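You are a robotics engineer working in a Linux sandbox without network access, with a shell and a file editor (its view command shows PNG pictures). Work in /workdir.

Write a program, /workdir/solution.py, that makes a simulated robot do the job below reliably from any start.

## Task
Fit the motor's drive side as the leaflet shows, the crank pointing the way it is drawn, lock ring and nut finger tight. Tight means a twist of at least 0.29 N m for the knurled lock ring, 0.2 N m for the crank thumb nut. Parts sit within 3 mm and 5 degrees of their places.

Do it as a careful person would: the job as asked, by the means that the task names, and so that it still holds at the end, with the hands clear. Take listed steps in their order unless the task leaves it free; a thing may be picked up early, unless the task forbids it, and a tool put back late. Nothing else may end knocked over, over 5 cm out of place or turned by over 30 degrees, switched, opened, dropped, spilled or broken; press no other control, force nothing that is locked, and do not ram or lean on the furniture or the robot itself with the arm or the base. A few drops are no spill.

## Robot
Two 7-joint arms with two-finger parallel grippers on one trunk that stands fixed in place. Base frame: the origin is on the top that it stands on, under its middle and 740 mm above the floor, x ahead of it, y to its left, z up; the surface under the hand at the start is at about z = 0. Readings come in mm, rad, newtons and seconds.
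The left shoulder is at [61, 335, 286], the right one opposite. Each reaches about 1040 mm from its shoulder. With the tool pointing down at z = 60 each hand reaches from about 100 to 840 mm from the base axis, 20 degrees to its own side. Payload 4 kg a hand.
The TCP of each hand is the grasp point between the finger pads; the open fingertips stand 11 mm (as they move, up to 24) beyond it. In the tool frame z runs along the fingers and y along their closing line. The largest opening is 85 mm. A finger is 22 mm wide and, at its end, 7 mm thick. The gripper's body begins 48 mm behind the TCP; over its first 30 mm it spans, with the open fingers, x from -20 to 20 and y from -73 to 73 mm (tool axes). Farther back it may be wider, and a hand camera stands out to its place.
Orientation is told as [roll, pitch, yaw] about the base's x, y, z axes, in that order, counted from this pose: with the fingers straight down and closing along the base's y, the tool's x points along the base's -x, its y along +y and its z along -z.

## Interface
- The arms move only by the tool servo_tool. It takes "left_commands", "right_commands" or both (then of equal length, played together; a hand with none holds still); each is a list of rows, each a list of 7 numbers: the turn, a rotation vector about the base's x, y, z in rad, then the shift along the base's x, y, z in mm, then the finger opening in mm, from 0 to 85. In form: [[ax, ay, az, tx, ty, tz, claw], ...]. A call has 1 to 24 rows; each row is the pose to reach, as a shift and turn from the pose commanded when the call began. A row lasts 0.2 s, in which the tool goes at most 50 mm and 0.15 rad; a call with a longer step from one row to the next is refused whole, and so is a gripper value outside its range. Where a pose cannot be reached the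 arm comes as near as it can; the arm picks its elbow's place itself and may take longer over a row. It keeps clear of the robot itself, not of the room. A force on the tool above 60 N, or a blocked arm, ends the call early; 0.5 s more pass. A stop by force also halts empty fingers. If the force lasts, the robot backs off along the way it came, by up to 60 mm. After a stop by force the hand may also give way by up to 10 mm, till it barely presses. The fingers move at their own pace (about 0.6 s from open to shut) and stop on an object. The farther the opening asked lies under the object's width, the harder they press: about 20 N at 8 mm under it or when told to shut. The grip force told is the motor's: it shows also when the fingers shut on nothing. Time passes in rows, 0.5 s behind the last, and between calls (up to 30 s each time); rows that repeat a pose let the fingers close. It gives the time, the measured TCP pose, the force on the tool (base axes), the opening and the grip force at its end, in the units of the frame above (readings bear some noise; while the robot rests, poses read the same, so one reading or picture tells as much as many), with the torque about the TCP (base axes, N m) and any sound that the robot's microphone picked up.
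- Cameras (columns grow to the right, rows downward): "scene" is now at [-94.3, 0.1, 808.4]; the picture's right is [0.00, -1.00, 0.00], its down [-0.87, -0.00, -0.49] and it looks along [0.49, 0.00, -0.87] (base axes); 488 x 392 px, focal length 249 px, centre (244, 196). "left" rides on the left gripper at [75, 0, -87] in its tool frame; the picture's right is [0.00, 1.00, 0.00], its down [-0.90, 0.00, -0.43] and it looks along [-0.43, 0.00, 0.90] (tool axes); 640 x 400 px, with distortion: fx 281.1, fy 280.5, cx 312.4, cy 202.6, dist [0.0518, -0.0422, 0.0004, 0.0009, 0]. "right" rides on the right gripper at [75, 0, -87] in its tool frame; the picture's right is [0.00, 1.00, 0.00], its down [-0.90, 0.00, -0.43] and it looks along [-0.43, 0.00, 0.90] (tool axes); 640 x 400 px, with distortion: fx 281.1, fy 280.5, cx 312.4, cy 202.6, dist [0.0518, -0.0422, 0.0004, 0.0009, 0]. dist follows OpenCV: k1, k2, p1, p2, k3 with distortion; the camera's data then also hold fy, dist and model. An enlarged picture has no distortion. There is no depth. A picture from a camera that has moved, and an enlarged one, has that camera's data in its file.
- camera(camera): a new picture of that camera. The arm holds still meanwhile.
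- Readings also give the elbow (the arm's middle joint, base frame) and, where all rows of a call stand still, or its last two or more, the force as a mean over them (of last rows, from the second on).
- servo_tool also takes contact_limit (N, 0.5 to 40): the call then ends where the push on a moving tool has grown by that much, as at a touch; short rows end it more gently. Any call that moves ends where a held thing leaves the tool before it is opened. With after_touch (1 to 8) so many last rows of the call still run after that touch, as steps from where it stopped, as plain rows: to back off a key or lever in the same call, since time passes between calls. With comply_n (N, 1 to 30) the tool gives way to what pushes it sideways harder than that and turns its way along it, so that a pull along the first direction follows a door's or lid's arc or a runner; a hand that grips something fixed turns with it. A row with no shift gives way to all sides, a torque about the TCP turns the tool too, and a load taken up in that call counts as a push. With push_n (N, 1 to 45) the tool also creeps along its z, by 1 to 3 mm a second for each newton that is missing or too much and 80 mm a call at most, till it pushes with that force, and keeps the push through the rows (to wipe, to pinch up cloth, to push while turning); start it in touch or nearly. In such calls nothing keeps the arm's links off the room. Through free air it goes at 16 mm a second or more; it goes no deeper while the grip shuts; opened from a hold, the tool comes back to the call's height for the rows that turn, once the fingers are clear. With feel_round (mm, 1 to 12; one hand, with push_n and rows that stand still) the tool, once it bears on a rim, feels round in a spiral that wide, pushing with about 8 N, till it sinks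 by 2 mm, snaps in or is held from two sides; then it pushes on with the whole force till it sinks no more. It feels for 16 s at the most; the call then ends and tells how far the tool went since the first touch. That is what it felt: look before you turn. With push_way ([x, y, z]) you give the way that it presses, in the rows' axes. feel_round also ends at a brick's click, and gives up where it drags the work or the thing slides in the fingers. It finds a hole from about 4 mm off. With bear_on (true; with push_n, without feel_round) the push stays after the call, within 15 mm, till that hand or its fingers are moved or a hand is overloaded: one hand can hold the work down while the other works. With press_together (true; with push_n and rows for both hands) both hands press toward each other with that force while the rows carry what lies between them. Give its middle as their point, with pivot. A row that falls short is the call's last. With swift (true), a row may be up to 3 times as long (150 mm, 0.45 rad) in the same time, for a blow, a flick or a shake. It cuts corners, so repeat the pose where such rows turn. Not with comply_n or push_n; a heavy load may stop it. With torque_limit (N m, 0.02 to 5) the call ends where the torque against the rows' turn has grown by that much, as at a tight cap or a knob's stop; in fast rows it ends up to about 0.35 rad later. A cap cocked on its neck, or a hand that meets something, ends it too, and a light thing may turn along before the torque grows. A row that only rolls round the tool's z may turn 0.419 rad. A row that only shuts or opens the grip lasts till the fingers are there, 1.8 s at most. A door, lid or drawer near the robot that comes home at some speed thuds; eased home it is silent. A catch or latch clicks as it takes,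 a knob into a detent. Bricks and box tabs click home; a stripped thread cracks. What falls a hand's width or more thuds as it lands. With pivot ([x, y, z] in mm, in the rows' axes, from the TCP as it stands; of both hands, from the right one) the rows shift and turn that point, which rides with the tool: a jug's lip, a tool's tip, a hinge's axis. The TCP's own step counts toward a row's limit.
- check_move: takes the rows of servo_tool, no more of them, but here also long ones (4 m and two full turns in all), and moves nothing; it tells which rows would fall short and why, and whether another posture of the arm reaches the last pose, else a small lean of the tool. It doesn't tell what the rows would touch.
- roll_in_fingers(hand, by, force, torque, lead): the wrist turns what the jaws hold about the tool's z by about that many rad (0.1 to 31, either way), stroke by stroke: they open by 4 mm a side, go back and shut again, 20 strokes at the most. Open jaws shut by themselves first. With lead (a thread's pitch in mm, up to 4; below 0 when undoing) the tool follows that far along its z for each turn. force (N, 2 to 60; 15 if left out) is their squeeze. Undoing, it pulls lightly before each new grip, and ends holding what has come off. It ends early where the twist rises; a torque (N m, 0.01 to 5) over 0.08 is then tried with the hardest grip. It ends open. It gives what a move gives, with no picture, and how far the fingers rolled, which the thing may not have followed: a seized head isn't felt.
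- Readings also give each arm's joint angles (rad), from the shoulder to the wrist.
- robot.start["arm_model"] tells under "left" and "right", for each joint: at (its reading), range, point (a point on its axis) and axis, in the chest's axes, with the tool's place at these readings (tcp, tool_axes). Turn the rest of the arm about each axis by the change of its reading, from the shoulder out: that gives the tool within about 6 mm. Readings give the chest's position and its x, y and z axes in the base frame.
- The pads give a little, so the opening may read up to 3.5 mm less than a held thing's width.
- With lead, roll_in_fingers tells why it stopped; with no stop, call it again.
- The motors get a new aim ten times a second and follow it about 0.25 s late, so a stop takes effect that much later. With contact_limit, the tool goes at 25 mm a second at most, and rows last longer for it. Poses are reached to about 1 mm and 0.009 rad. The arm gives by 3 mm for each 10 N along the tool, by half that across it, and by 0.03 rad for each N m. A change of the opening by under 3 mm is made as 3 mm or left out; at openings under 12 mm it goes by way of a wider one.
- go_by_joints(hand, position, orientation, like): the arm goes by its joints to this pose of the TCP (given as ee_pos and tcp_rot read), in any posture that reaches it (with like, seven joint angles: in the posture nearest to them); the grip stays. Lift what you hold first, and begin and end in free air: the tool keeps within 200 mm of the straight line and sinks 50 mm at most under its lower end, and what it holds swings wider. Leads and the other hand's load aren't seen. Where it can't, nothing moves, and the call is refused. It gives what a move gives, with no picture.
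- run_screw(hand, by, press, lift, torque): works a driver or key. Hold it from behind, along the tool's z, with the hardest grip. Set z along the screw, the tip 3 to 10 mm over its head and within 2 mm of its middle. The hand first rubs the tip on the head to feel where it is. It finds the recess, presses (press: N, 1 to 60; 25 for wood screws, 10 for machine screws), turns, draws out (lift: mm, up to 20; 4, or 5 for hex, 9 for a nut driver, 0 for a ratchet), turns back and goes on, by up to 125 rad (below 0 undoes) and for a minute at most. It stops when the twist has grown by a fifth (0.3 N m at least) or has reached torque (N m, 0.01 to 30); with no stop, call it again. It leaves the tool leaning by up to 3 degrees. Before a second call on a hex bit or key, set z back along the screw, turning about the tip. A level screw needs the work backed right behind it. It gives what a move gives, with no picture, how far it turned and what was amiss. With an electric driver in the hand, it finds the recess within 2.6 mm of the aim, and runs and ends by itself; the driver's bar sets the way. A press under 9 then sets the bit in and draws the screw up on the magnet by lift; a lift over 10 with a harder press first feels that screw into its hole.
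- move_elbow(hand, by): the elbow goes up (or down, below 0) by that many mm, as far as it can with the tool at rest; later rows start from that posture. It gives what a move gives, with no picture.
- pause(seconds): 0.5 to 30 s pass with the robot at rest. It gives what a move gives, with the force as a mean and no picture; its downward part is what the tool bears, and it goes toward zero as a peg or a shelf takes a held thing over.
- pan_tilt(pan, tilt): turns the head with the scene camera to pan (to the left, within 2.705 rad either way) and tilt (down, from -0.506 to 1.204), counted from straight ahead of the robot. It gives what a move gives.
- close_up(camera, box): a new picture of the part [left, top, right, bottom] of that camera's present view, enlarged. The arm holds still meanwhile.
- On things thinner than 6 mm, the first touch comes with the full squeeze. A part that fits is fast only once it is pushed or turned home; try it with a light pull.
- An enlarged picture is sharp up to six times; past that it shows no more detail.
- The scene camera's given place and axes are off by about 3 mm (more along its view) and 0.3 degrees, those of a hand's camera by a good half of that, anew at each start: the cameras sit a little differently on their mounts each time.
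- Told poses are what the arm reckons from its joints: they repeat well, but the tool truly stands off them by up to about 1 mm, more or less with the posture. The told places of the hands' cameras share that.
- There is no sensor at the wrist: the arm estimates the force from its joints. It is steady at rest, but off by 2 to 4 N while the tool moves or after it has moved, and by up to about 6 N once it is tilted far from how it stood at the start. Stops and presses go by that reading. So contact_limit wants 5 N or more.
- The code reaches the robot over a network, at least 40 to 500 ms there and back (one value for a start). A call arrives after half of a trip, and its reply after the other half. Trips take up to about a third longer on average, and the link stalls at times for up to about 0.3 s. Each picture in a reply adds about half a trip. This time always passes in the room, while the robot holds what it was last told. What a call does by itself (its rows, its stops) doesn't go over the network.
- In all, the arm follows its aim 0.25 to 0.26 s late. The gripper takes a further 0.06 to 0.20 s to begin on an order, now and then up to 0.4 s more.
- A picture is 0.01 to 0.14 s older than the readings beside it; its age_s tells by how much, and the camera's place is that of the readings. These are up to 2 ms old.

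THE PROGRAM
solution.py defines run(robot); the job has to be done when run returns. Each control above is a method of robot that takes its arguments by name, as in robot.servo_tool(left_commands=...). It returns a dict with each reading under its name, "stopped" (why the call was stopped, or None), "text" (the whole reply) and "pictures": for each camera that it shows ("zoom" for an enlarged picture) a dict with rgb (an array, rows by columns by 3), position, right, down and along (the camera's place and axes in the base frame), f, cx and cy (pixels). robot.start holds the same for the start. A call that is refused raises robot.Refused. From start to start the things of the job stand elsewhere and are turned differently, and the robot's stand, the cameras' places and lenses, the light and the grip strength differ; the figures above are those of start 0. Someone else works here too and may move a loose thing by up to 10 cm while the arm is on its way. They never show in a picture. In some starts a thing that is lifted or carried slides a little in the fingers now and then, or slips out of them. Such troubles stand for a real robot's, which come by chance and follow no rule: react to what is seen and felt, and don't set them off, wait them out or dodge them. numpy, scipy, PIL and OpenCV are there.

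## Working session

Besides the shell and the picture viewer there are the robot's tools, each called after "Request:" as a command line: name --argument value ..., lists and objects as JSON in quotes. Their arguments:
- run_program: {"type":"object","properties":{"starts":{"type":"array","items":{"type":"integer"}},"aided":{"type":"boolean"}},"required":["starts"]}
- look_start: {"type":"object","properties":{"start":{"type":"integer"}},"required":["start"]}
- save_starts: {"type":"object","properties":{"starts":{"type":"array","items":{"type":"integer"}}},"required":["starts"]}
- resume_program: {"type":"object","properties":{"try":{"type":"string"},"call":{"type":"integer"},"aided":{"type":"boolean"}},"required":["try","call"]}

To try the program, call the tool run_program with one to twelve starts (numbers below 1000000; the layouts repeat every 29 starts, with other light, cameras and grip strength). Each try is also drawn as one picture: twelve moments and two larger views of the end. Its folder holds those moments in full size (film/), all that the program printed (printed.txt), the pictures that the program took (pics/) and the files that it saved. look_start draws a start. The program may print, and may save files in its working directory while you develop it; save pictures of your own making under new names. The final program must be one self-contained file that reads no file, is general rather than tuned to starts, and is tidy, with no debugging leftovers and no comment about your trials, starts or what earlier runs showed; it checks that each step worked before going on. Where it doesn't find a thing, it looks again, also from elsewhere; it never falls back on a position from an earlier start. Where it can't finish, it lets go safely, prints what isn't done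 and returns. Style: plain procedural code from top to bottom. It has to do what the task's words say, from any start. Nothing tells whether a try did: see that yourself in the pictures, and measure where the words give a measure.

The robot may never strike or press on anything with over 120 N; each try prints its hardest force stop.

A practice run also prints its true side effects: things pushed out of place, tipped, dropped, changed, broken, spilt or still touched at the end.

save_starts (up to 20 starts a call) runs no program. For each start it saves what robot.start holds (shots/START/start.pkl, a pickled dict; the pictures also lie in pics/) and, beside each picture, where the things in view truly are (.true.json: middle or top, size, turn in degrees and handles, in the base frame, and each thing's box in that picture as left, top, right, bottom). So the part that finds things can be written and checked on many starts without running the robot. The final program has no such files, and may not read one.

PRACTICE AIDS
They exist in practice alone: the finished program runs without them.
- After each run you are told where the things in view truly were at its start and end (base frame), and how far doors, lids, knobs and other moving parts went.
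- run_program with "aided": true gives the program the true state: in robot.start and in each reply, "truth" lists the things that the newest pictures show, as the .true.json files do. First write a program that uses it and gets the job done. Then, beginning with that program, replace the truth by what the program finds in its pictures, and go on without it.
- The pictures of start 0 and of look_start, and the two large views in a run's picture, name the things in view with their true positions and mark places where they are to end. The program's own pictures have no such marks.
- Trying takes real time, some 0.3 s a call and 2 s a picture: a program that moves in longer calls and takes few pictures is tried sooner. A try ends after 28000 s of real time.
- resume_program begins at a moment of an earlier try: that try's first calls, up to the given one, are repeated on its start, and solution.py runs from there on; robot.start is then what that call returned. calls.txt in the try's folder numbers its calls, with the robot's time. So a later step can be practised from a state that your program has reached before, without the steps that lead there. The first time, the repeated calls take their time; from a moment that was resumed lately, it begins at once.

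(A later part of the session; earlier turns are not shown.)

```bash
cd /workdir && cat src/s4_plan.py src/s5_find.py src/debug.py
```

```text
# ---------------------------------------------------------------- choosing a grip

def hand_points(opening):
    """Points on the outside of the fingers, the gripper's body, the camera and the wrist, in the tool frame."""
    tip, gap = tip_reach(opening), opening / 2
    points = [(x, side * y, z) for side in (-1, 1) for x in (-FINGER_HALF, 0, FINGER_HALF)
              for y, z in ((gap, tip), (gap + 7, tip), (gap + 9, tip - 22), (gap + 22, tip - 42))]
    points += [(x, y, z) for x in (-20, 20) for y in (-73, -36, 0, 36, 73) for z in (-48, -78)]
    points += [(x, y, z) for x, z in ((55, -78), (95, -95), (105, -120), (85, -170)) for y in (-24, 24)]
    points += [(45 * np.cos(a), 45 * np.sin(a), z) for a in np.arange(8) * np.pi / 4 for z in (-95, -150, -230, -310)]
    return np.array(points)


def block(frame, half_x, half_y, radius, top):
    """An upright obstacle: a rectangle with a rounded margin, up to a height."""
    return frame[0, 3], frame[1, 3], yaw_of(frame), half_x, half_y, radius, top


def motor_blocks():
    spindle = now["spindle"]
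    return [block(spindle @ shift(-30), 95, 70, 0, 30), block(spindle @ shift(-35), 35, 0, 64, PLATE_TOP),
            block(spindle, 0, 0, 85 if "chainring" in now["fitted"] else 27, 166), block(spindle, 0, 0, 18, STUD_TOP)]


def room_blocks():
    """The leaflet, the wall, the head's post and the arms' feet."""
    return ([block(now["spindle"] @ shift(-295, 220), 230, 85, 0, 270), block(now["spindle"] @ shift(SIDE_WALL + 60), 100, 900, 0, 2000),
             block(shift(-30), 50, 10, 35, 900)] + [block(shift(*shoulder(hand)), 0, 0, 55, 350) for hand in HANDS])


def part_block(name, pose):
    part = PARTS[name]
    half = part.get("length", 0) / 2
    top = apply(pose, [[0, 0, part["height"]], [2 * half, 0, part["height"]]])[:, 2].max()
    return block(pose @ shift(half, 0, part["height"] / 2), half, 0, part["radius"], top + part["radius"] * tilt_of(pose))


def blocks_but(name):
    others = [part_block(other, pose) for other, pose in now["places"].items() if other != name]
    return motor_blocks() + room_blocks() + others


def distances(points, blocks):
    """From each point to each obstacle: beside it, and above it."""
    x, y, yaw, half_x, half_y, radius, top = np.array(blocks).T
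    dx, dy = points[..., 0, None] - x, points[..., 1, None] - y
    along = np.abs(dx * np.cos(yaw) + dy * np.sin(yaw)) - half_x
    across = np.abs(dy * np.cos(yaw) - dx * np.sin(yaw)) - half_y
    beside = np.hypot(np.maximum(along, 0), np.maximum(across, 0)) + np.minimum(np.maximum(along, across), 0)
    return beside - radius, points[..., 2, None] - top


def clearance(points, blocks):
    return np.maximum(*distances(points, blocks)).min()


def board_block():
    return block(now["spindle"] @ shift(-25, -30), 360, 135, 0, BOARD_TOP)


def ground(points):
    """The height of the bench or the board under points, with a margin round the board."""
    return np.where(distances(points, [board_block()])[0][..., 0] < 2.0, BOARD_TOP, 0.0)


def grip_spots(name):
    """Frames on a part's underside at which the fingers can take it, and what each costs."""
    if name == "crank":
        return [(shift(along) @ turn(z=yaw), abs(along - 66) / 2 + (0 if 55 < along < 90 and yaw == 0 else 60))
                for along in (66, 80, 45, 105) for yaw in (0, np.pi)]
    return [(turn(z=yaw), 0) for yaw in np.radians(np.arange(0, 360, 30 if name in SPOKED else 15))]


def grip_pose(name, pose, spot, lean):
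    """The tool's pose for a grip that leans about the closing line, and how far the ground holds it up."""
    part = PARTS[name]
    rise = part["grip top"] - part["tips"] - 1
    slope = max(abs(np.tan(lean)), 1e-6)
    far_side = min(rise / slope, 2 * FINGER_HALF / np.cos(lean) - rise * slope)
    aside = np.sign(lean) * (FINGER_HALF * np.cos(lean) - (far_side - rise * slope) / 2)
    grip = (pose @ spot @ shift(-aside, 0, part["tips"] + FINGER_HALF * abs(np.sin(lean))) @ turn(y=lean) @ DOWN
            @ shift(z=-tip_reach(part["width"])))
    tips = apply(grip, np.vstack([hand_points(part["width"])[:24], hand_points(part["opening"])[:24]]))
    raised = max(0.0, (ground(tips) + 0.8 - tips[:, 2]).max())
    return shift(z=raised) @ grip, raised


def strain(hand, pose):
    """A cost for how near a pose lies to the ends of the arm's reach or to the other arm; infinite beyond them."""
    span = np.linalg.norm(apply(pose, [0, 0, -WRIST]) - shoulder(hand))
    _, bearing, _, roll = to_polar(hand, pose)[:4]
    beside_other = np.linalg.norm(pose[:2, 3] - shoulder(OTHER[hand])[:2])
    elbow = shoulder(hand) + UPPER_ARM * np.sin(upright_joints(hand, pose)[1]) * np.array([np.cos(bearing), np.sin(bearing), 0])
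    if not 250 < span < 720 or abs(roll) > 2.8 or abs(bearing) > 2.4 or beside_other < 170 or wall_room(elbow) < 105:
        return np.inf
    return (max(0, 285 - span) / 2 + max(0, span - 450) / 20 + 25 * max(0, abs(roll) - 1.9) + abs(roll)
            + max(0, 260 - beside_other) / 2 + max(0, -SIDE[hand] * pose[1, 3] - 170) / 2 + 2 * angle_gap(tool(hand), pose))


def crowding(points, blocks):
    """A cost for how near the hand's outline comes to obstacles; infinite if it would touch."""
    room = min(clearance(points, blocks), 3 * (points[24:] - ground(points[24:])[:, None])[:, 2].min())
    return np.inf if room < 1 else 12 * max(0, 9 - room) + 0.3 * max(0, 40 - room)


def swept_hand(opening):
    outline = hand_points(opening)
    return np.vstack([outline - [0, 0, back] for back in (0, 25, 60, LOOK_BACK)])


def grip_choices(name, pose):
    """Ways to take a part, best first, as (cost, hand, tool pose)."""
    part = PARTS[name]
    blocks, outline = blocks_but(name), swept_hand(part["opening"])
    choices = []
    for spot, spot_cost in grip_spots(name):
        for lean in np.radians([0, -12, 12, -24, 24, -36, 36, -46, 46, -58, 58, -70, 70]):
            grip, raised = grip_pose(name, pose, spot, lean)
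            if tilt_of(grip) > 0.85 or raised > part["grip top"] - part["tips"] - 3:
                continue
            cost = max(spot_cost, 60 * (lean != 0)) + 25 * abs(lean) + 25 * tilt_of(grip) + 8 * raised + 30 * abs(grip[2, 1])
            cost += crowding(apply(grip, outline), blocks)
            for hand in HANDS if cost < np.inf else ():
                total = cost + max(strain(hand, grip), strain(hand, grip @ shift(z=-LOOK_BACK)))
                total += 40 * sum(hand == used and angle_gap(grip, failed) < 0.4 and gap(grip, failed) < 20
                                  for used, failed in now["failed grips"])
                if total < np.inf:
                    choices.append((total, hand, grip))
    return sorted(choices, key=lambda choice: choice[0])


def outline_of(name, margin=0.0):
    """Points round a part, in its own frame."""
    part = PARTS[name]
    stations = np.linspace(0, part["length"], 5) if "length" in part else [0]
    return np.vstack([drum((x, 0), part["radius"] + margin, 0, part["height"]) for x in stations])


def way_to(hand, pose, then=()):
    """A way to a pose, as low as may be, that the arm can go and on which hand and load touch nothing; or None."""
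    name, hold = now["held"][hand] or (None, None)
    outline = hand_points(max(now["claw"][hand], now[hand + "_opening"]))
    outline = np.vstack([outline, apply(hold, outline_of(name))]) if name else outline
    blocks = blocks_but(name) + [block(np.eye(4), 2000, 2000, 0, BOARD_TOP)]
    least = min(clearance(apply(end, outline), blocks) for end in (tool(hand), pose))
    for height in (70, 100, 140, 200, 270, 330, 400):
        up, over, down = route(hand, pose, height)
        ends = [clearance(apply(end, outline), blocks) for end in ((up or [tool(hand)])[-1], (over or [pose])[-1])]
        rooms = [clearance(apply(step, outline), blocks) for step in over]
        short = gap(tool(hand), pose) < 15 and angle_gap(tool(hand), pose) < 0.1
        if short or min(rooms + ends) > (18 if height < 200 else min(18, max(min(ends), 4) - 1)):
            if all(clearance(apply(step, outline), blocks) > min(least, 3) - 2 for step in up + down):
                if in_reach(hand, up + over + down + [pose] + list(then)):
                    return up + over + down + [pose]
    return None


def first_way(choices, then=lambda pose: ()):
    """Go the first of these (cost, hand, pose) that can be gone; tells which it was."""
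    refused = []
    for _, hand, pose in choices:
        if len(refused) < 25 and not any(hand == used and angle_gap(pose, other) < 0.2 and gap(pose, other) < 30
                                         for used, other in refused):
            park(OTHER[hand])
            way = way_to(hand, pose, then(pose))
            if way:
                follow(hand, way)
                return hand, pose
            refused.append((hand, pose))
    raise Trouble("no way leads there")


def park(hand):
    """Bring an empty hand high up to its own side."""
    y = SIDE[hand] * max(SIDE[hand] * now["spindle"][1, 3] + 340, 290)
    poses = [shift(x, y, 380) @ turn(z=yaw * SIDE[hand] * np.pi / 2) @ DOWN for x in (330, 400) for yaw in (1, -1)]
    if min(gap(tool(hand), pose) for pose in poses) < 15:
        return
    for pose in sorted(poses, key=lambda pose: pose[0, 3] + abs(to_polar(hand, pose)[3] - present_polar(hand)[3])):
        way = way_to(hand, pose)
        if way:
            follow(hand, way)
            break
    else:
        servo(hand, line(tool(hand), shift(z=max(0, 380 - tool(hand)[2, 3])) @ tool(hand)))
        by_joints(hand, poses[0])
    raise_elbow(hand)


# ---------------------------------------------------------------- finding things

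def tints(picture):
    """Red and blue against green, as logarithms, with the camera's cast taken out."""
    if "tints" not in picture:
        logs = np.log(cv2.GaussianBlur(picture["rgb"].astype(np.float32), (0, 0), 0.8) + 4)
        ratios = logs[..., [0, 2]] - logs[..., 1:2]
        picture["tints"] = ratios - np.median(ratios, (0, 1))
    return picture["tints"]


def has_tint(name, ratios):
    return np.linalg.norm(ratios - PARTS[name]["tint"], axis=-1) < 0.22 + 0.25 * np.linalg.norm(PARTS[name]["tint"])


def right_colour(picture, name, pose):
    """Whether a part's top face has its colour at this pose."""
    face = apply(pose, rim(PARTS[name]["face"], PARTS[name]["height"] - 0.3)["points"])
    return has_tint(name, sample(tints(picture), project(picture, face)[None])[0]).mean() > 0.3


def from_above(picture, height):
    """The picture redrawn as if its camera looked straight down."""
    size = np.array(picture["rgb"].shape[1::-1])
    middle, eye = on_level(picture, size / 2, height), picture["position"]
    corners = np.array([on_level(picture, size * corner, height) for corner in ((0, 0), (0, 1), (1, 0), (1, 1))])
    scale = pixels_per_mm(picture, middle)
    low, high = np.maximum(corners.min(0), middle - 400 / scale), np.minimum(corners.max(0), middle + 400 / scale)
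    x, y = np.meshgrid(np.arange(high[0], low[0], -1 / scale), np.arange(high[1], low[1], -1 / scale), indexing="ij")
    pixels = project(picture, np.dstack([x, y, np.full_like(x, height)])).astype(np.float32)
    return {"rgb": cv2.remap(picture["rgb"], pixels, None, cv2.INTER_LINEAR, borderMode=cv2.BORDER_REFLECT),
            "within": ((pixels > 2) & (pixels < size - 3)).all(2), "source": picture, "low": low, "high": high,
            "position": eye, "right": np.array([0, -1.0, 0]), "down": np.array([-1.0, 0, 0]), "along": np.array([0, 0, -1.0]),
            "f": scale * (eye[2] - height), "cx": (high[1] - eye[1]) * scale + 0.5, "cy": (high[0] - eye[0]) * scale + 0.5}


def uncovered(view, blocks):
    """The pixels of a view that show none of these obstacles."""
    free = view["within"].astype(np.uint8)
    for x, y, yaw, half_x, half_y, radius, top in blocks:
        corners = apply(shift(x, y) @ turn(z=yaw), [(a * half_x, b * half_y, 0) for a in (-1, 1) for b in (-1, 1)])
        outline = np.vstack([drum(corner, radius + 2, 0, top if top < 0.6 * view["position"][2] else 0) for corner in corners])
        cv2.fillConvexPoly(free, cv2.convexHull(project(view, outline).astype(np.int32)), 0)
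    return free


def middle_of(name):
    return np.array([PARTS[name].get("length", 0) / 2, 0, PARTS[name]["height"] / 2])


def postures(name):
    """The turns in which a part may lie."""
    if name in SPOKED or name == "crank":
        return [turn(z=yaw) for yaw in np.radians(np.arange(0, 60 if name in SPOKED else 360, 3))]
    return [np.eye(4)] + [turn(tilt * np.cos(way), tilt * np.sin(way)) for way in np.arange(8) * np.pi / 4
                          for tilt in PARTS[name]["tilt"] * np.array([0.5, 1.0])]


def sweep(view, model, poses, heed, blur):
    """Slide poses, given about the origin, over all of a view from above."""
    counts = np.ceil((view["high"] - view["low"])[:2] / (0.3 * view["position"][2])).astype(int)
    cell = (view["high"] - view["low"])[:2] / counts
    found = []
    for index in np.ndindex(*counts):
        x, y = view["low"][:2] + cell * (np.array(index) + 0.5)
        (left, top), (right, bottom) = np.maximum(project(view, [[x + cell[0] / 2, y + cell[1] / 2, poses[0][2, 3]],
                                                                 [x - cell[0] / 2, y - cell[1] / 2, poses[0][2, 3]]]), 0).astype(int)
        if heed[top:bottom, left:right].any():
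            found += slide(view, model, [shift(x, y) @ pose for pose in poses], cell.max() / 2, blur, heed[..., None])[:4]
    return sorted(found, key=lambda pair: -pair[0])


def search(name, views):
    """The likeliest pose of a part in these views from above, and how well it fits."""
    poses = [shift(z=(BOARD_TOP + PARTS[name]["height"]) / 2) @ posture @ shift(*-middle_of(name)) for posture in postures(name)]
    best = None, 0.0
    for view in views:
        coloured = cv2.morphologyEx(has_tint(name, tints(view)).astype(np.uint8), cv2.MORPH_OPEN, np.ones((2, 2)))
        heed = cv2.dilate(coloured & uncovered(view, blocks_but(name) + now["false finds"].get(name, [])), np.ones((7, 7)))
        for _, pose in sweep(view, SHAPES[name], poses, heed, 1.3 if PARTS[name]["tilt"] else 1.8)[:6]:
            pose, share = refine([view["source"]], SHAPES[name], pose, [6, 6, 4, 0.1, 0.1, 0.1], (2.5, 2, 1.5, 1, 0.7, 0.5))
            if share > best[1] and right_colour(view["source"], name, pose):
                best = pose, share
    return best


def find_motor():
    """Find the spindle with the head's camera; its x is the way that the crank is to point."""
    poses = [turn(z=yaw) for yaw in np.radians(np.arange(0, 360, 6))]
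    for pan in (None, 0.0, 0.5, -0.5):
        if pan is not None:
            now["lenses"]["scene"] = call("pan_tilt", pan=pan, tilt=1.0)["pictures"]["scene"]
        view = from_above(look("scene", drum((380, 500 * (pan or 0)), 340, PLATE_TOP, PLATE_TOP)), PLATE_TOP)
        for _, pose in sweep(view, SHAPES["motor"], poses, view["within"], 3.0)[:3]:
            pose = shift(*pose[:2, 3]) @ turn(z=yaw_of(pose))
            picture = look("scene", drum(pose[:2, 3], 130, PLATE_TOP, STUD_TOP))
            pose, share = match(picture, SHAPES["motor"], [pose @ turn(z=yaw) for yaw in np.radians(np.arange(-8, 9, 2))],
                                25, [5, 5, 1, 0.002, 0.002, 0.05])
            note("motor", pose, share)
            if share > 0.35:
                now["spindle"] = shift(*pose[:2, 3]) @ turn(z=yaw_of(pose))
                return
    raise Trouble("the motor is not to be seen")


def calibrate(hand):
    """Look at the spindle from two opposite sides: the mean is its place, half the difference the camera's error."""
    now["camera error"][hand] = np.zeros(3)
    bearing = to_polar(hand, shift(*now["spindle"][:2, 3]) @ DOWN)[1]
    seen = []
    for side in np.array([1, -1]) * (np.sign(present_polar(hand)[3]) or 1):
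        first_way([(0, hand, shift(*now["spindle"][:2, 3], OVER_SPINDLE) @ turn(z=bearing - side * np.pi / 2) @ DOWN)])
        picture = look(hand, drum(now["spindle"][:2, 3], 55, PLATE_TOP, STUD_TOP))
        pose = now["spindle"]
        for reach in (16, 4):
            pose, share = match(picture, SHAPES["motor"], [pose @ shift(z=z) for z in (0, -3, 3)], reach, [5, 5, 5, 0.002, 0.002, 0.03])
        note("calibrate " + hand, pose, share)
        if share < 0.3:
            raise Trouble("the %s hand does not see the spindle" % hand)
        seen.append(pose)
    place = (seen[0][:2, 3] + seen[1][:2, 3]) / 2
    now["camera error"][hand] = tool(hand)[:3, :3].T @ [*(place - seen[1][:2, 3]), -(seen[0][2, 3] + seen[1][2, 3]) / 2]
    now["camera error"]["scene"][:2] += place - now["spindle"][:2, 3]
    now["spindle"] = now["spindle by"][hand] = shift(*place) @ turn(z=yaw_of(seen[0]) + wrap(yaw_of(seen[1]) - yaw_of(seen[0])) / 2)
    note("spindle " + hand, now["spindle"], error=now["camera error"][hand])


def outlooks():
    """Sets of pictures of the bench: from the head, then from the hands at more and more places."""
    y = now["spindle"][1, 3]
    for hand in HANDS:
        park(hand)
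    yield [look("scene", drum((275, y + 25 + side * 240), 260, 0, 20)) for side in (-1, 1)]
    for x, aside, yaw in ((None, 0, 0), (300, 200, -1), (280, 380, 1), (450, 200, 1), (300, 60, 1), (450, 380, -1)):
        for hand in HANDS:
            if x is not None:
                try:
                    first_way([(0, hand, shift(x, y + SIDE[hand] * aside, 330) @ turn(z=yaw * SIDE[hand] * np.pi / 2) @ DOWN)])
                except Trouble:
                    continue
            yield [look(hand, apply(tool(hand), drum((10, side * 140), 190, tool(hand)[2, 3], tool(hand)[2, 3]))) for side in (-1, 1)]


def survey(wanted):
    """Find where the loose parts lie now; look on until the wanted ones are found."""
    missing = [name for name in FINDING_ORDER if name not in now["fitted"]]
    now["places"] = {}
    for pictures in outlooks():
        views = [from_above(picture, BOARD_TOP) for picture in pictures]
        for name in list(missing):
            pose, share = search(name, views)
            note("survey " + name, pose, share, name=name)
            if share > (0.33 if name == "spacer" else 0.38):
                middle = apply(pose, middle_of(name))
                now["places"][name] = (shift(*middle[:2], ground(apply(pose, outline_of(name))).max() + middle_of(name)[2])
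                                       @ turn(z=0 if PARTS[name]["tilt"] else yaw_of(pose)) @ shift(*-middle_of(name)))
                missing.remove(name)
        if not set(missing) & set(wanted):
            return


def sight(hand, name, pose, margin):
    """A close look at a part that should lie near this pose; gives its true pose."""
    picture = look(hand, apply(pose, outline_of(name, margin)))
    model, middle = SHAPES[name], shift(*apply(pose, middle_of(name)))
    if PARTS[name]["tilt"]:
        poses = [middle @ posture @ shift(*-middle_of(name)) for posture in postures(name)]
        flat = match(picture, model, [shift(z=z) @ poses[0] for z in (0, -5, 5)], margin, [5, 5, 5, 0.01, 0.01, 0.01])
        tilted = match(picture, model, [pose] + poses, margin, [5, 5, 5, 0.15, 0.15, 0.15])
        pose, share = tilted if tilted[1] > 1.35 * flat[1] else flat
        pose = shift(*pose[:3, 3]) @ turn(*swing_to(pose[:3, 2]))
    else:
        turns = [turn(z=yaw) @ turn(y=pitch) for yaw in np.radians([0, -2, 2, -4, 4]) for pitch in (0, -0.07, 0.07)]
        about = pose @ shift(*middle_of(name))
        pose, share = match(picture, model, [about @ each @ shift(*-middle_of(name)) for each in turns], margin,
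                            [5, 5, 6, 0.06, 0.06, 0.06])
    note("sight " + name, pose, share, name=name, colour=right_colour(picture, name, pose))
    if share < 0.33 or not right_colour(picture, name, pose):
        now["places"].pop(name, None)
        raise Trouble("the %s is not where it was" % name)
    ends = apply(pose, [[0, 0, 0], [PARTS[name].get("length", 0), 0, 0]])
    inside = distances(ends.mean(0), [board_block()])[0][0]
    level = BOARD_TOP * (inside < 0 if abs(inside) > 8 else ends[:, 2].mean() > BOARD_TOP / 2)
    if tilt_of(pose) < 0.03 and np.abs(ends[:, 2] - level).max() < (7 if name == "nut" else 4):
        flat = shift(*on_level(picture, project(picture, pose[:3, 3]), level)) @ turn(z=yaw_of(pose))
        pose = refine([picture], model, flat, [3, 3, 0.01, 1e-4, 1e-4, 1e-4 if PARTS[name]["tilt"] else 0.03])[0]
    now["places"][name] = pose
    return pose


import pickle as _pickle, time as _time, traceback as _tb
_TRUE = {'seal':'dust seal','spacer':'chainring spacer','chainring':'dished chainring','guard':'chain guard','lock ring':'knurled lock ring','bush':'spindle bush','crank':'short crank','nut':'crank thumb nut'}
_out = open('notes.txt', 'w'); _log = []; _t0 = _time.time()
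def _f(v):
    if isinstance(v, np.ndarray) and v.shape == (4, 4):
        return "[%.1f %.1f %.1f] tilt(%.1f %.1f) yaw %.1f" % (*v[:3, 3], *np.degrees(swing_to(v[:3, 2] * np.sign(v[2, 2]))[:2]), np.degrees(yaw_of(v if v[2, 2] > 0 else v @ DOWN)))
    if isinstance(v, np.ndarray) or isinstance(v, list) and v and not isinstance(v[0], str): return str(np.round(v, 2).tolist())
    return "%.2f" % v if isinstance(v, (float, np.floating)) else str(v)
def note(*values, **named):
    try: _note(*values, **named)
    except Exception as e: print('note failed', e, file=_out)
def _note(*values, **named):
    text, values = (values[0], values[1:]) if values else (None, ())
    if text is None:
        _log.append(dict(pic={k: v for k, v in named['pic'].items()}, cam=named['cam'], t=now['t'], tool=tool(named['cam']) if named['cam'] in HANDS else None,
                         truth=now.get('truth'), notes=[], fitted=list(now['fitted']), held=dict(now['held']), spindle=now.get('spindle'), opening=now.get(named['cam'] + '_opening')))
        return
    name = named.pop('name', None); extra = ''
    if _log: _log[-1]['notes'].append((text, values, named, name))
    for o in now.get('truth') or []:
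        if name and o['name'] == _TRUE[name] and values[0] is not None:
            extra = ' | true %s t%s y%s err %s' % (o['centre'], o['tilt'], o['yaw'], np.round(apply(values[0], [74 if name == 'crank' else 0, 0, PARTS[name]['height'] / 2]) - o['centre'], 1))
    print("%.0f #%d" % (now['t'], len(_log) - 1), text, *map(_f, values), *("%s=%s" % (k, _f(v)) for k, v in named.items()), extra, flush=True, file=_out)
_run = run
def run(robot):
    try: _run(robot)
    except Exception: _tb.print_exc(file=_out); print('CRASH', _tb.format_exc()[-150:])
    print('END fitted', len(now.get('fitted', [])), 't %.0f' % now['t'], 'real %.0f' % (_time.time() - _t0), 'cpu %.0f' % _time.process_time())
    _out.close()
    for e in _log: e['pic']['rgb'] = cv2.imencode('.png', e['pic']['rgb'])[1]
    _pickle.dump(_log, open('log.pkl', 'wb'))
```

```bash
cd /workdir && ls runs | tail -40; for s in 34 9 16; do echo == $s; grep -v "^.*survey" runs/029_start$s/notes.txt | cut -c1-230 | tail -22; done
```

```text
019_start38
019_start39
019_start40
019_start41
019_start43
020_start0
020_start33
020_start36
021_start33
022_start0
022_start36
023_start0
023_start13
023_start33
023_start36
024_start36
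025_start36
026_start0
026_start13
026_start33
026_start36
027_start0
027_start13
027_start3
027_start30
027_start33
027_start34
027_start36
027_start39
028_start34
029_start0
029_start11
029_start12
029_start13
029_start16
029_start3
029_start33
029_start34
029_start39
029_start9
== 34
55 #9 sight seal [284.0 289.7 9.7] tilt(0.1 -0.4) yaw 0.0 0.80 colour=True  | true [285.0, 290.0, 14.0] t0 y-90.0 err [-1.  -0.3  0.2]
57 #9 feel_to short=1.11 stopped= force=[-1.2, 2.5, 2.2] 
58 #9 shut opening=24.40 force=38.20 
64 #9 set down [341.4 416.3 62.2] tilt(10.4 6.1) yaw 119.9 choices=311 
67 #9 feel_to short=6.22 stopped=stopped in row 5 (left hand): the force on the tool changed by as much force=[-0.6, -0.7, 0.8] 
70 #9 hover left [339.5 419.7 144.5] tilt(0.0 -0.0) yaw 135.0 choices=148 best=1.77 lean=0.00 elbow=30.39 
70 #10 sight seal [339.8 421.4 0.2] tilt(-0.1 -0.3) yaw 0.0 0.82 colour=True  | true [340.0, 422.0, 5.0] t0 y180.0 err [-0.2 -0.6 -0.3]
72 #10 hover left [339.8 421.4 144.5] tilt(-0.0 -0.0) yaw 135.0 choices=149 best=1.12 lean=0.00 elbow=30.13 
73 #11 sight seal [339.9 421.2 0.2] tilt(-0.3 -0.3) yaw -0.0 0.82 colour=True  | true [340.0, 422.0, 5.0] t0 y180.0 err [-0.2 -0.8 -0.3]
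76 #11 feel_to short=0.51 stopped= force=[-1.4, -0.2, -0.2] 
77 #11 shut opening=24.00 force=39.80 
81 #11 TROUBLE the left arm was stopped: stopped in row 10 (left hand): the held thing left the tool; the commanded pose is now the measured one 
96 #13 hover left [368.7 388.1 144.5] tilt(0.0 -0.0) yaw 90.0 choices=166 best=1.77 lean=0.00 elbow=37.17 
96 #14 sight seal [372.4 392.6 0.1] tilt(0.1 -0.4) yaw 0.0 0.79 colour=True  | true [373.0, 393.0, 5.0] t0 y180.0 err [-0.6 -0.4 -0.4]
97 #14 hover left [372.4 392.6 144.5] tilt(0.0 -0.0) yaw 90.0 choices=161 best=1.78 lean=0.00 elbow=37.17 
99 #15 sight seal [372.1 392.5 0.2] tilt(-0.4 -0.2) yaw -0.0 0.81 colour=True  | true [373.0, 393.0, 5.0] t0 y180.0 err [-0.9 -0.5 -0.3]
101 #15 feel_to short=0.43 stopped= force=[-1.7, -1.0, 0.6] 
103 #15 shut opening=24.00 force=40.00 
113 #15 feel_to short=0.67 stopped=stopped in row 3 (left hand): the held thing left the tool; the comman force=[-0.1, 1.4, 2.1] 
113 #15 TROUBLE the seal slipped out 
158 #29 elbow raised elbow=[-22.0, -348.2, 698.1] aside=-46.80 
198 #41 TROUBLE the seal is not to be seen 
== 9
22 #3 spindle left [305.6 64.0 0.0] tilt(-0.0 0.0) yaw -89.9 error=[1.96, -1.76, -3.99] 
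35 #4 calibrate right [307.2 62.7 -1.0] tilt(-0.1 0.1) yaw -89.8 0.61 
42 #5 calibrate right [304.2 65.5 -1.2] tilt(0.0 0.0) yaw -89.6 0.51 
42 #5 spindle right [305.7 64.1 0.0] tilt(-0.0 0.0) yaw -89.7 error=[1.99, 0.43, -1.12] 
60 #7 hover left [247.5 304.3 132.5] tilt(18.0 31.2) yaw 150.0 choices=18 best=99.51 lean=36.00 elbow=26.23 
60 #8 sight seal [178.0 341.6 9.5] tilt(-0.4 -0.4) yaw 0.0 0.80 colour=True  | true [177.0, 342.0, 14.0] t0 y2.0 err [ 0.9 -0.4 -0. ]
62 #8 hover left [244.8 303.0 132.5] tilt(18.0 31.2) yaw 150.0 choices=15 best=96.49 lean=36.00 elbow=26.76 
63 #9 sight seal [177.6 341.8 9.3] tilt(-0.2 -0.1) yaw -0.0 0.77 colour=True  | true [177.0, 342.0, 14.0] t0 y2.0 err [ 0.6 -0.2 -0.2]
66 #9 feel_to short=0.16 stopped= force=[-2.0, -2.7, -2.0] 
68 #9 shut opening=24.40 force=30.60 
78 #9 set down [242.9 -62.0 70.3] tilt(9.4 -34.6) yaw 14.8 choices=143 
81 #9 feel_to short=3.31 stopped=stopped in row 5 (left hand): the force on the tool changed by as much force=[0.8, -0.1, 0.7] 
85 #9 hover left [249.9 -60.1 153.5] tilt(0.0 -0.0) yaw 60.0 choices=129 best=7.94 lean=0.00 elbow=117.50 
85 #10 sight seal [250.9 -60.6 9.0] tilt(-0.0 -0.4) yaw 0.0 0.81 colour=True  | true [250.0, -60.0, 14.0] t0 y-132.0 err [ 0.9 -0.6 -0.5]
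87 #10 hover left [250.9 -60.5 153.5] tilt(-0.0 -0.0) yaw 75.0 choices=129 best=6.16 lean=0.00 elbow=106.86 
88 #11 sight seal [251.2 -60.3 9.3] tilt(-0.4 -0.2) yaw -0.0 0.82 colour=True  | true [250.0, -60.0, 14.0] t0 y-132.0 err [ 1.2 -0.2 -0.2]
91 #11 feel_to short=1.00 stopped= force=[-0.1, -3.4, -0.1] 
93 #11 shut opening=24.40 force=29.90 
99 #11 feel_to short=0.74 stopped= force=[-1.5, 0.6, -0.9] 
100 #11 TROUBLE the seal slipped out 
144 #25 elbow raised elbow=[-21.8, -385.0, 695.1] aside=-49.32 
182 #37 TROUBLE the seal is not to be seen 
== 16
22 #3 calibrate left [406.6 -135.0 1.2] tilt(0.0 -0.0) yaw -89.6 0.52 
22 #3 spindle left [404.1 -135.5 0.0] tilt(-0.0 0.0) yaw -90.0 error=[-2.36, -1.05, 1.23] 
30 #4 calibrate right [406.3 -134.2 1.4] tilt(0.1 -0.2) yaw -90.0 0.65 
37 #5 calibrate right [407.9 -134.3 1.7] tilt(0.2 -0.1) yaw -90.2 0.59 
37 #5 spindle right [407.1 -134.3 0.0] tilt(-0.0 0.0) yaw -90.1 error=[-0.42, 0.67, 1.55] 
54 #7 hover left [216.9 224.0 123.5] tilt(18.0 31.2) yaw 150.0 choices=19 best=95.76 lean=36.00 elbow=-72.65 
54 #8 sight seal [149.0 265.6 0.6] tilt(-0.2 -0.4) yaw -0.0 0.76 colour=True  | true [149.0, 266.0, 5.0] t0 y-56.0 err [-0.1 -0.4  0.1]
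56 #8 hover left [215.7 227.1 123.5] tilt(18.0 31.2) yaw 150.0 choices=19 best=91.47 lean=36.00 elbow=-71.53 
57 #9 sight seal [148.7 266.1 0.4] tilt(-0.1 -0.3) yaw -0.0 0.73 colour=True  | true [149.0, 266.0, 5.0] t0 y-56.0 err [-0.3  0.1 -0.1]
60 #9 feel_to short=0.65 stopped= force=[2.3, 1.2, 1.4] 
62 #9 shut opening=24.00 force=40.80 
68 #9 set down [343.7 306.3 60.8] tilt(-31.2 18.0) yaw -119.8 choices=332 
70 #9 feel_to short=4.25 stopped=stopped in row 5 (left hand): the force on the tool changed by as much force=[1.7, 1.0, 0.9] 
75 #9 hover left [340.4 299.4 144.5] tilt(0.0 -0.0) yaw -135.0 choices=211 best=2.25 lean=0.00 elbow=-82.50 
75 #10 sight seal [339.5 299.2 0.4] tilt(-0.3 -0.1) yaw 0.0 0.78 colour=True  | true [341.0, 300.0, 5.0] t0 y35.0 err [-1.5 -0.8 -0.1]
77 #10 hover left [339.4 299.1 144.5] tilt(-0.0 0.0) yaw -135.0 choices=213 best=0.90 lean=0.00 elbow=-82.07 
78 #11 sight seal [339.8 299.0 0.1] tilt(0.1 -0.3) yaw 0.0 0.79 colour=True  | true [341.0, 300.0, 5.0] t0 y35.0 err [-1.2 -1.  -0.4]
81 #11 feel_to short=0.66 stopped= force=[0.3, 1.3, 1.0] 
82 #11 shut opening=24.00 force=40.70 
92 #11 feel_to short=0.56 stopped=stopped in row 3 (left hand): the held thing left the tool; the comman force=[-2.8, 0.4, -0.5] 
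94 #11 TROUBLE the seal slipped out 
189 #37 TROUBLE the seal is not to be seen 
```

```bash
cd /workdir && for s in 0 33 39 12 13 11; do echo == $s; awk '/hover/&&!a{a=1} a{print} /on spindle seal/{exit}' runs/029_start$s/notes.txt | grep -v "hover\|sight\|survey" | cut -c1-250 ; done; ls runs/029_start9; cat runs/029_start9/calls.txt | sed -n '60,100p' | cut -c1-200
```

```text
== 0
72 #9 feel_to short=0.97 stopped= force=[0.8, -2.1, -0.4] 
74 #9 shut opening=25.20 force=20.00 
80 #9 set down [161.3 83.6 61.7] tilt(34.7 9.3) yaw 105.0 choices=186 
82 #9 feel_to short=3.71 stopped=stopped in row 5 (left hand): the force on the tool changed by as much force=[1.1, -2.7, 0.4] 
105 #11 feel_to short=0.30 stopped= force=[-0.8, -0.3, -0.1] 
106 #11 shut opening=25.20 force=19.70 
111 #11 TROUBLE the right arm was stopped: stopped in row 9 (right hand): the held thing left the tool; the commanded pose is now the measured one 
140 #15 feel_to short=0.63 stopped= force=[0.3, -0.2, 1.3] 
142 #15 shut opening=24.80 force=20.30 
150 #15 feel_to short=0.09 stopped= force=[0.7, 0.1, 0.5] 
151 #16 hold seal [404.6 -34.4 211.3] tilt(0.1 0.3) yaw 15.0 0.69 kept=0.69 moved=[-0.3 0.1 -1.7] tilt(-0.1 0.0) yaw -0.0 pitch=0.12  | true [405.0, -34.0, 216.0] t0 y-10.0 err [-0.4 -0.4 -0.2]
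157 #16 feel_to short=0.52 stopped= force=[-0.3, 0.4, 0.8] 
157 #17 hold seal [404.3 -34.5 148.0] tilt(-0.2 1.2) yaw 15.4 0.71 kept=0.71 moved=[0.4 0.1 -0.1] tilt(-0.2 0.9) yaw 0.0 pitch=0.87  | true [405.0, -34.0, 152.0] t0 y-9.0 err [-0.6 -0.5  0.5]
157 #17 lowered [404.3 -34.5 148.0] tilt(-0.2 1.2) yaw 15.4 end=147.69 
162 #18 on spindle seal [404.0 -35.0 129.3] tilt(0.5 -0.7) yaw -89.9 0.88 home=0.70  | true [405.0, -35.0, 132.0] t0 y-9.0 err [-1.1 -0.   1.8]
== 33
62 #9 feel_to short=0.08 stopped= force=[-1.0, 1.8, -0.9] 
63 #9 shut opening=24.50 force=30.20 
69 #9 set down [135.2 54.9 61.4] tilt(25.4 25.6) yaw 134.9 choices=209 
71 #9 feel_to short=4.11 stopped=stopped in row 5 (left hand): the force on the tool changed by as much force=[-1.3, 0.8, 1.6] 
81 #11 feel_to short=0.39 stopped= force=[-0.7, 0.7, 0.9] 
83 #11 shut opening=24.50 force=29.90 
90 #11 feel_to short=0.47 stopped= force=[0.4, 1.2, -0.5] 
91 #12 hold seal [404.3 -35.1 211.4] tilt(-0.1 0.3) yaw 0.5 0.80 kept=0.80 moved=[-0.7 0.5 -2.5] tilt(-0.2 -0.2) yaw -0.0 pitch=0.37  | true [403.0, -35.0, 216.0] t0 y-155.0 err [ 1.3 -0.1 -0.1]
96 #12 feel_to short=0.69 stopped= force=[-0.4, 0.1, 0.2] 
96 #13 hold seal [405.4 -34.0 147.7] tilt(0.1 -0.6) yaw 0.5 0.74 kept=0.74 moved=[-0.1 0.1 0.1] tilt(0.2 0.4) yaw -0.0 pitch=0.54  | true [404.0, -34.0, 152.0] t0 y-155.0 err [1.4 0.  0.2]
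96 #13 lowered [405.4 -34.0 147.7] tilt(0.1 -0.6) yaw 0.5 end=147.87 
99 #14 on spindle seal [405.8 -34.8 128.5] tilt(-0.4 0.5) yaw -89.7 0.87 home=0.69  | true [405.0, -35.0, 132.0] t0 y-157.0 err [0.8 0.2 1. ]
== 39
74 #9 feel_to short=0.81 stopped= force=[-0.2, 1.5, 2.0] 
76 #9 shut opening=24.40 force=24.70 
83 #9 set down [339.8 427.9 62.0] tilt(-35.8 -0.1) yaw -90.1 choices=237 
86 #9 feel_to short=3.29 stopped=stopped in row 5 (left hand): the force on the tool changed by as much force=[-3.1, 0.4, 2.6] 
99 #11 feel_to short=0.25 stopped= force=[-0.7, 1.1, 1.4] 
100 #11 shut opening=24.40 force=24.60 
111 #11 feel_to short=0.37 stopped= force=[-1.9, 1.8, 1.6] 
112 #12 hold seal [405.4 -35.6 211.2] tilt(0.2 0.1) yaw -15.2 0.72 kept=0.72 moved=[-0.3 0.8 -2.0] tilt(0.3 0.1) yaw -0.0 pitch=0.52  | true [405.0, -35.0, 216.0] t0 y80.0 err [ 0.4 -0.6 -0.3]
117 #12 feel_to short=0.61 stopped= force=[0.0, 0.3, 1.8] 
117 #13 hold seal [404.9 -34.6 147.1] tilt(0.3 -0.2) yaw -15.1 0.75 kept=0.75 moved=[0.1 -0.1 -0.1] tilt(0.2 0.5) yaw -0.0 pitch=1.05  | true [405.0, -34.0, 152.0] t1 y80.0 err [-0.1 -0.6 -0.4]
117 #13 lowered [404.9 -34.6 147.1] tilt(0.3 -0.2) yaw -15.1 end=147.27 
122 #14 on spindle seal [405.4 -34.6 128.9] tilt(-0.4 0.6) yaw -90.2 0.88 home=0.70  | true [405.0, -35.0, 132.0] t0 y79.0 err [0.4 0.4 1.4]
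== 12
55 #9 feel_to short=0.98 stopped= force=[-0.4, -0.3, 0.9] 
57 #9 shut opening=24.00 force=39.70 
65 #9 set down [312.1 473.4 62.3] tilt(23.2 6.2) yaw 104.7 choices=98 
67 #9 feel_to short=4.84 stopped=stopped in row 5 (left hand): the force on the tool changed by as much force=[-0.1, -0.6, 1.0] 
79 #11 feel_to short=0.71 stopped= force=[0.1, 1.2, 1.4] 
80 #11 shut opening=24.00 force=44.00 
92 #11 feel_to short=0.98 stopped= force=[0.8, 1.5, 0.6] 
93 #12 hold seal [354.6 14.7 211.1] tilt(-0.1 -0.1) yaw 0.2 0.84 kept=0.84 moved=[0.2 0.2 -2.2] tilt(-0.0 0.4) yaw -0.0 pitch=0.36  | true [355.0, 14.0, 216.0] t0 y142.0 err [-0.4  0.7 -0.4]
98 #12 feel_to short=13.12 stopped=stopped in row 7 (left hand): the force on the tool changed by as much force=[-0.8, -1.1, 1.5] 
98 #13 hold seal [354.6 14.8 161.0] tilt(-0.1 -0.0) yaw 0.2 0.80 kept=0.80 moved=[0.3 -0.1 -0.1] tilt(-0.0 0.0) yaw -0.0 pitch=0.37  | true [355.0, 14.0, 165.0] t0 y142.0 err [-0.4  0.8  0.5]
98 #13 lowered [354.6 14.8 161.0] tilt(-0.1 -0.0) yaw 0.2 end=147.81 
101 #13 feel_to short=1.06 stopped= force=[2.4, -1.5, -0.3] 
101 #14 hold seal [353.5 15.7 147.4] tilt(-0.4 -0.1) yaw 0.2 0.78 kept=0.78 moved=[-0.0 0.4 -0.5] tilt(-0.0 0.2) yaw -0.0 pitch=0.62  | true [354.0, 15.0, 152.0] t0 y142.0 err [-0.5  0.7 -0.1]
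101 #14 lowered [353.5 15.7 147.4] tilt(-0.4 -0.1) yaw 0.2 end=147.89 
105 #15 on spindle seal [354.3 15.6 128.9] tilt(0.6 0.0) yaw -89.8 0.91 home=0.73  | true [355.0, 15.0, 132.0] t0 y142.0 err [-0.7  0.5  1.4]
== 13
57 #9 feel_to short=0.45 stopped= force=[0.7, 0.4, -1.0] 
58 #9 shut opening=24.50 force=27.60 
66 #9 set down [336.5 426.4 61.9] tilt(-30.9 -18.1) yaw -60.1 choices=176 
68 #9 feel_to short=4.71 stopped=stopped in row 5 (left hand): the force on the tool changed by as much force=[0.1, -1.3, -0.9] 
78 #11 feel_to short=0.94 stopped= force=[0.8, -1.0, -1.0] 
79 #11 shut opening=24.50 force=28.00 
89 #11 feel_to short=0.79 stopped= force=[0.2, -1.6, -1.4] 
91 #12 hold seal [406.7 -31.7 211.3] tilt(3.5 -1.8) yaw -44.9 0.69 kept=0.69 moved=[1.7 -0.1 -2.3] tilt(0.0 3.6) yaw 0.0 pitch=3.51  | true [407.0, -33.0, 216.0] t4 y-173.0 err [-0.5  1.1 -0.2]
95 #12 feel_to short=0.63 stopped= force=[-0.1, 0.1, -1.2] 
95 #13 hold seal [405.4 -33.1 148.2] tilt(1.3 -0.3) yaw -45.0 0.72 kept=0.72 moved=[0.1 0.1 -0.5] tilt(0.1 1.0) yaw -0.0 pitch=4.49  | true [406.0, -34.0, 153.0] t0 y-173.0 err [-0.6  0.8 -0.3]
95 #13 lowered [405.4 -33.1 148.2] tilt(1.3 -0.3) yaw -45.0 end=147.08 
99 #14 on spindle seal [406.0 -33.0 128.7] tilt(-0.5 0.4) yaw -89.8 0.87 home=0.70  | true [405.0, -35.0, 132.0] t0 y-171.0 err [1.  2.  1.2]
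== 11
61 #9 feel_to short=0.44 stopped= force=[1.6, 1.6, 1.6] 
63 #9 shut opening=24.50 force=38.00 
69 #9 set down [341.2 386.6 61.0] tilt(11.6 3.3) yaw 104.9 choices=246 
72 #9 feel_to short=6.29 stopped=stopped in row 5 (left hand): the force on the tool changed by as much force=[1.1, 2.2, -2.4] 
83 #11 feel_to short=0.36 stopped= force=[0.3, 1.7, 1.0] 
86 #11 shut opening=24.00 force=37.30 
96 #11 feel_to short=0.45 stopped= force=[0.5, 2.5, -0.4] 
97 #12 hold seal [355.4 -85.7 211.3] tilt(0.2 0.0) yaw -0.2 0.72 kept=0.72 moved=[0.2 0.4 -2.3] tilt(-0.0 -0.0) yaw 0.0 pitch=0.22  | true [355.0, -86.0, 216.0] t0 y49.0 err [ 0.4  0.3 -0.2]
102 #12 feel_to short=0.44 stopped= force=[0.9, 0.5, -1.1] 
102 #13 hold seal [354.9 -85.6 147.6] tilt(-1.0 0.2) yaw 0.3 0.62 kept=0.62 moved=[0.3 0.1 -0.1] tilt(-0.4 0.7) yaw -0.0 pitch=0.91  | true [355.0, -85.0, 152.0] t0 y50.0 err [-0.1 -0.6  0.1]
102 #13 lowered [354.9 -85.6 147.6] tilt(-1.0 0.2) yaw 0.3 end=147.66 
107 #14 on spindle seal [355.7 -85.0 129.2] tilt(0.4 -0.2) yaw -90.0 0.77 home=0.62  | true [355.0, -85.0, 132.0] t0 y51.0 err [ 0.7 -0.   1.7]
calls.txt
film
film.png
log.pkl
notes.txt
pics
printed.txt
solution.py
60 99.7 s servo_tool
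61 100.7 s servo_tool
62 101.8 s servo_tool
63 101.9 s check_move
64 105.1 s servo_tool
65 105.1 s close_up
66 105.2 s close_up
67 113.7 s close_up
68 113.8 s close_up
69 114.0 s close_up
70 114.1 s close_up
71 114.2 s check_move
72 118.8 s servo_tool
73 120.7 s servo_tool
74 120.8 s close_up
75 120.9 s close_up
76 121.2 s check_move
77 123.0 s servo_tool
78 123.0 s check_move
79 124.8 s servo_tool
80 124.8 s close_up
81 125.0 s close_up
82 125.2 s check_move
83 127.2 s servo_tool
84 127.2 s check_move
85 131.8 s servo_tool
86 133.8 s servo_tool
87 133.8 s close_up
88 134.2 s close_up
89 134.4 s check_move
90 135.8 s servo_tool
91 135.9 s check_move
92 139.6 s servo_tool
93 142.4 s servo_tool
94 142.5 s close_up
95 142.7 s close_up
96 142.8 s check_move
97 143.7 s move_elbow
98 145.1 s servo_tool
99 145.2 s check_move
100 147.3 s servo_tool
```

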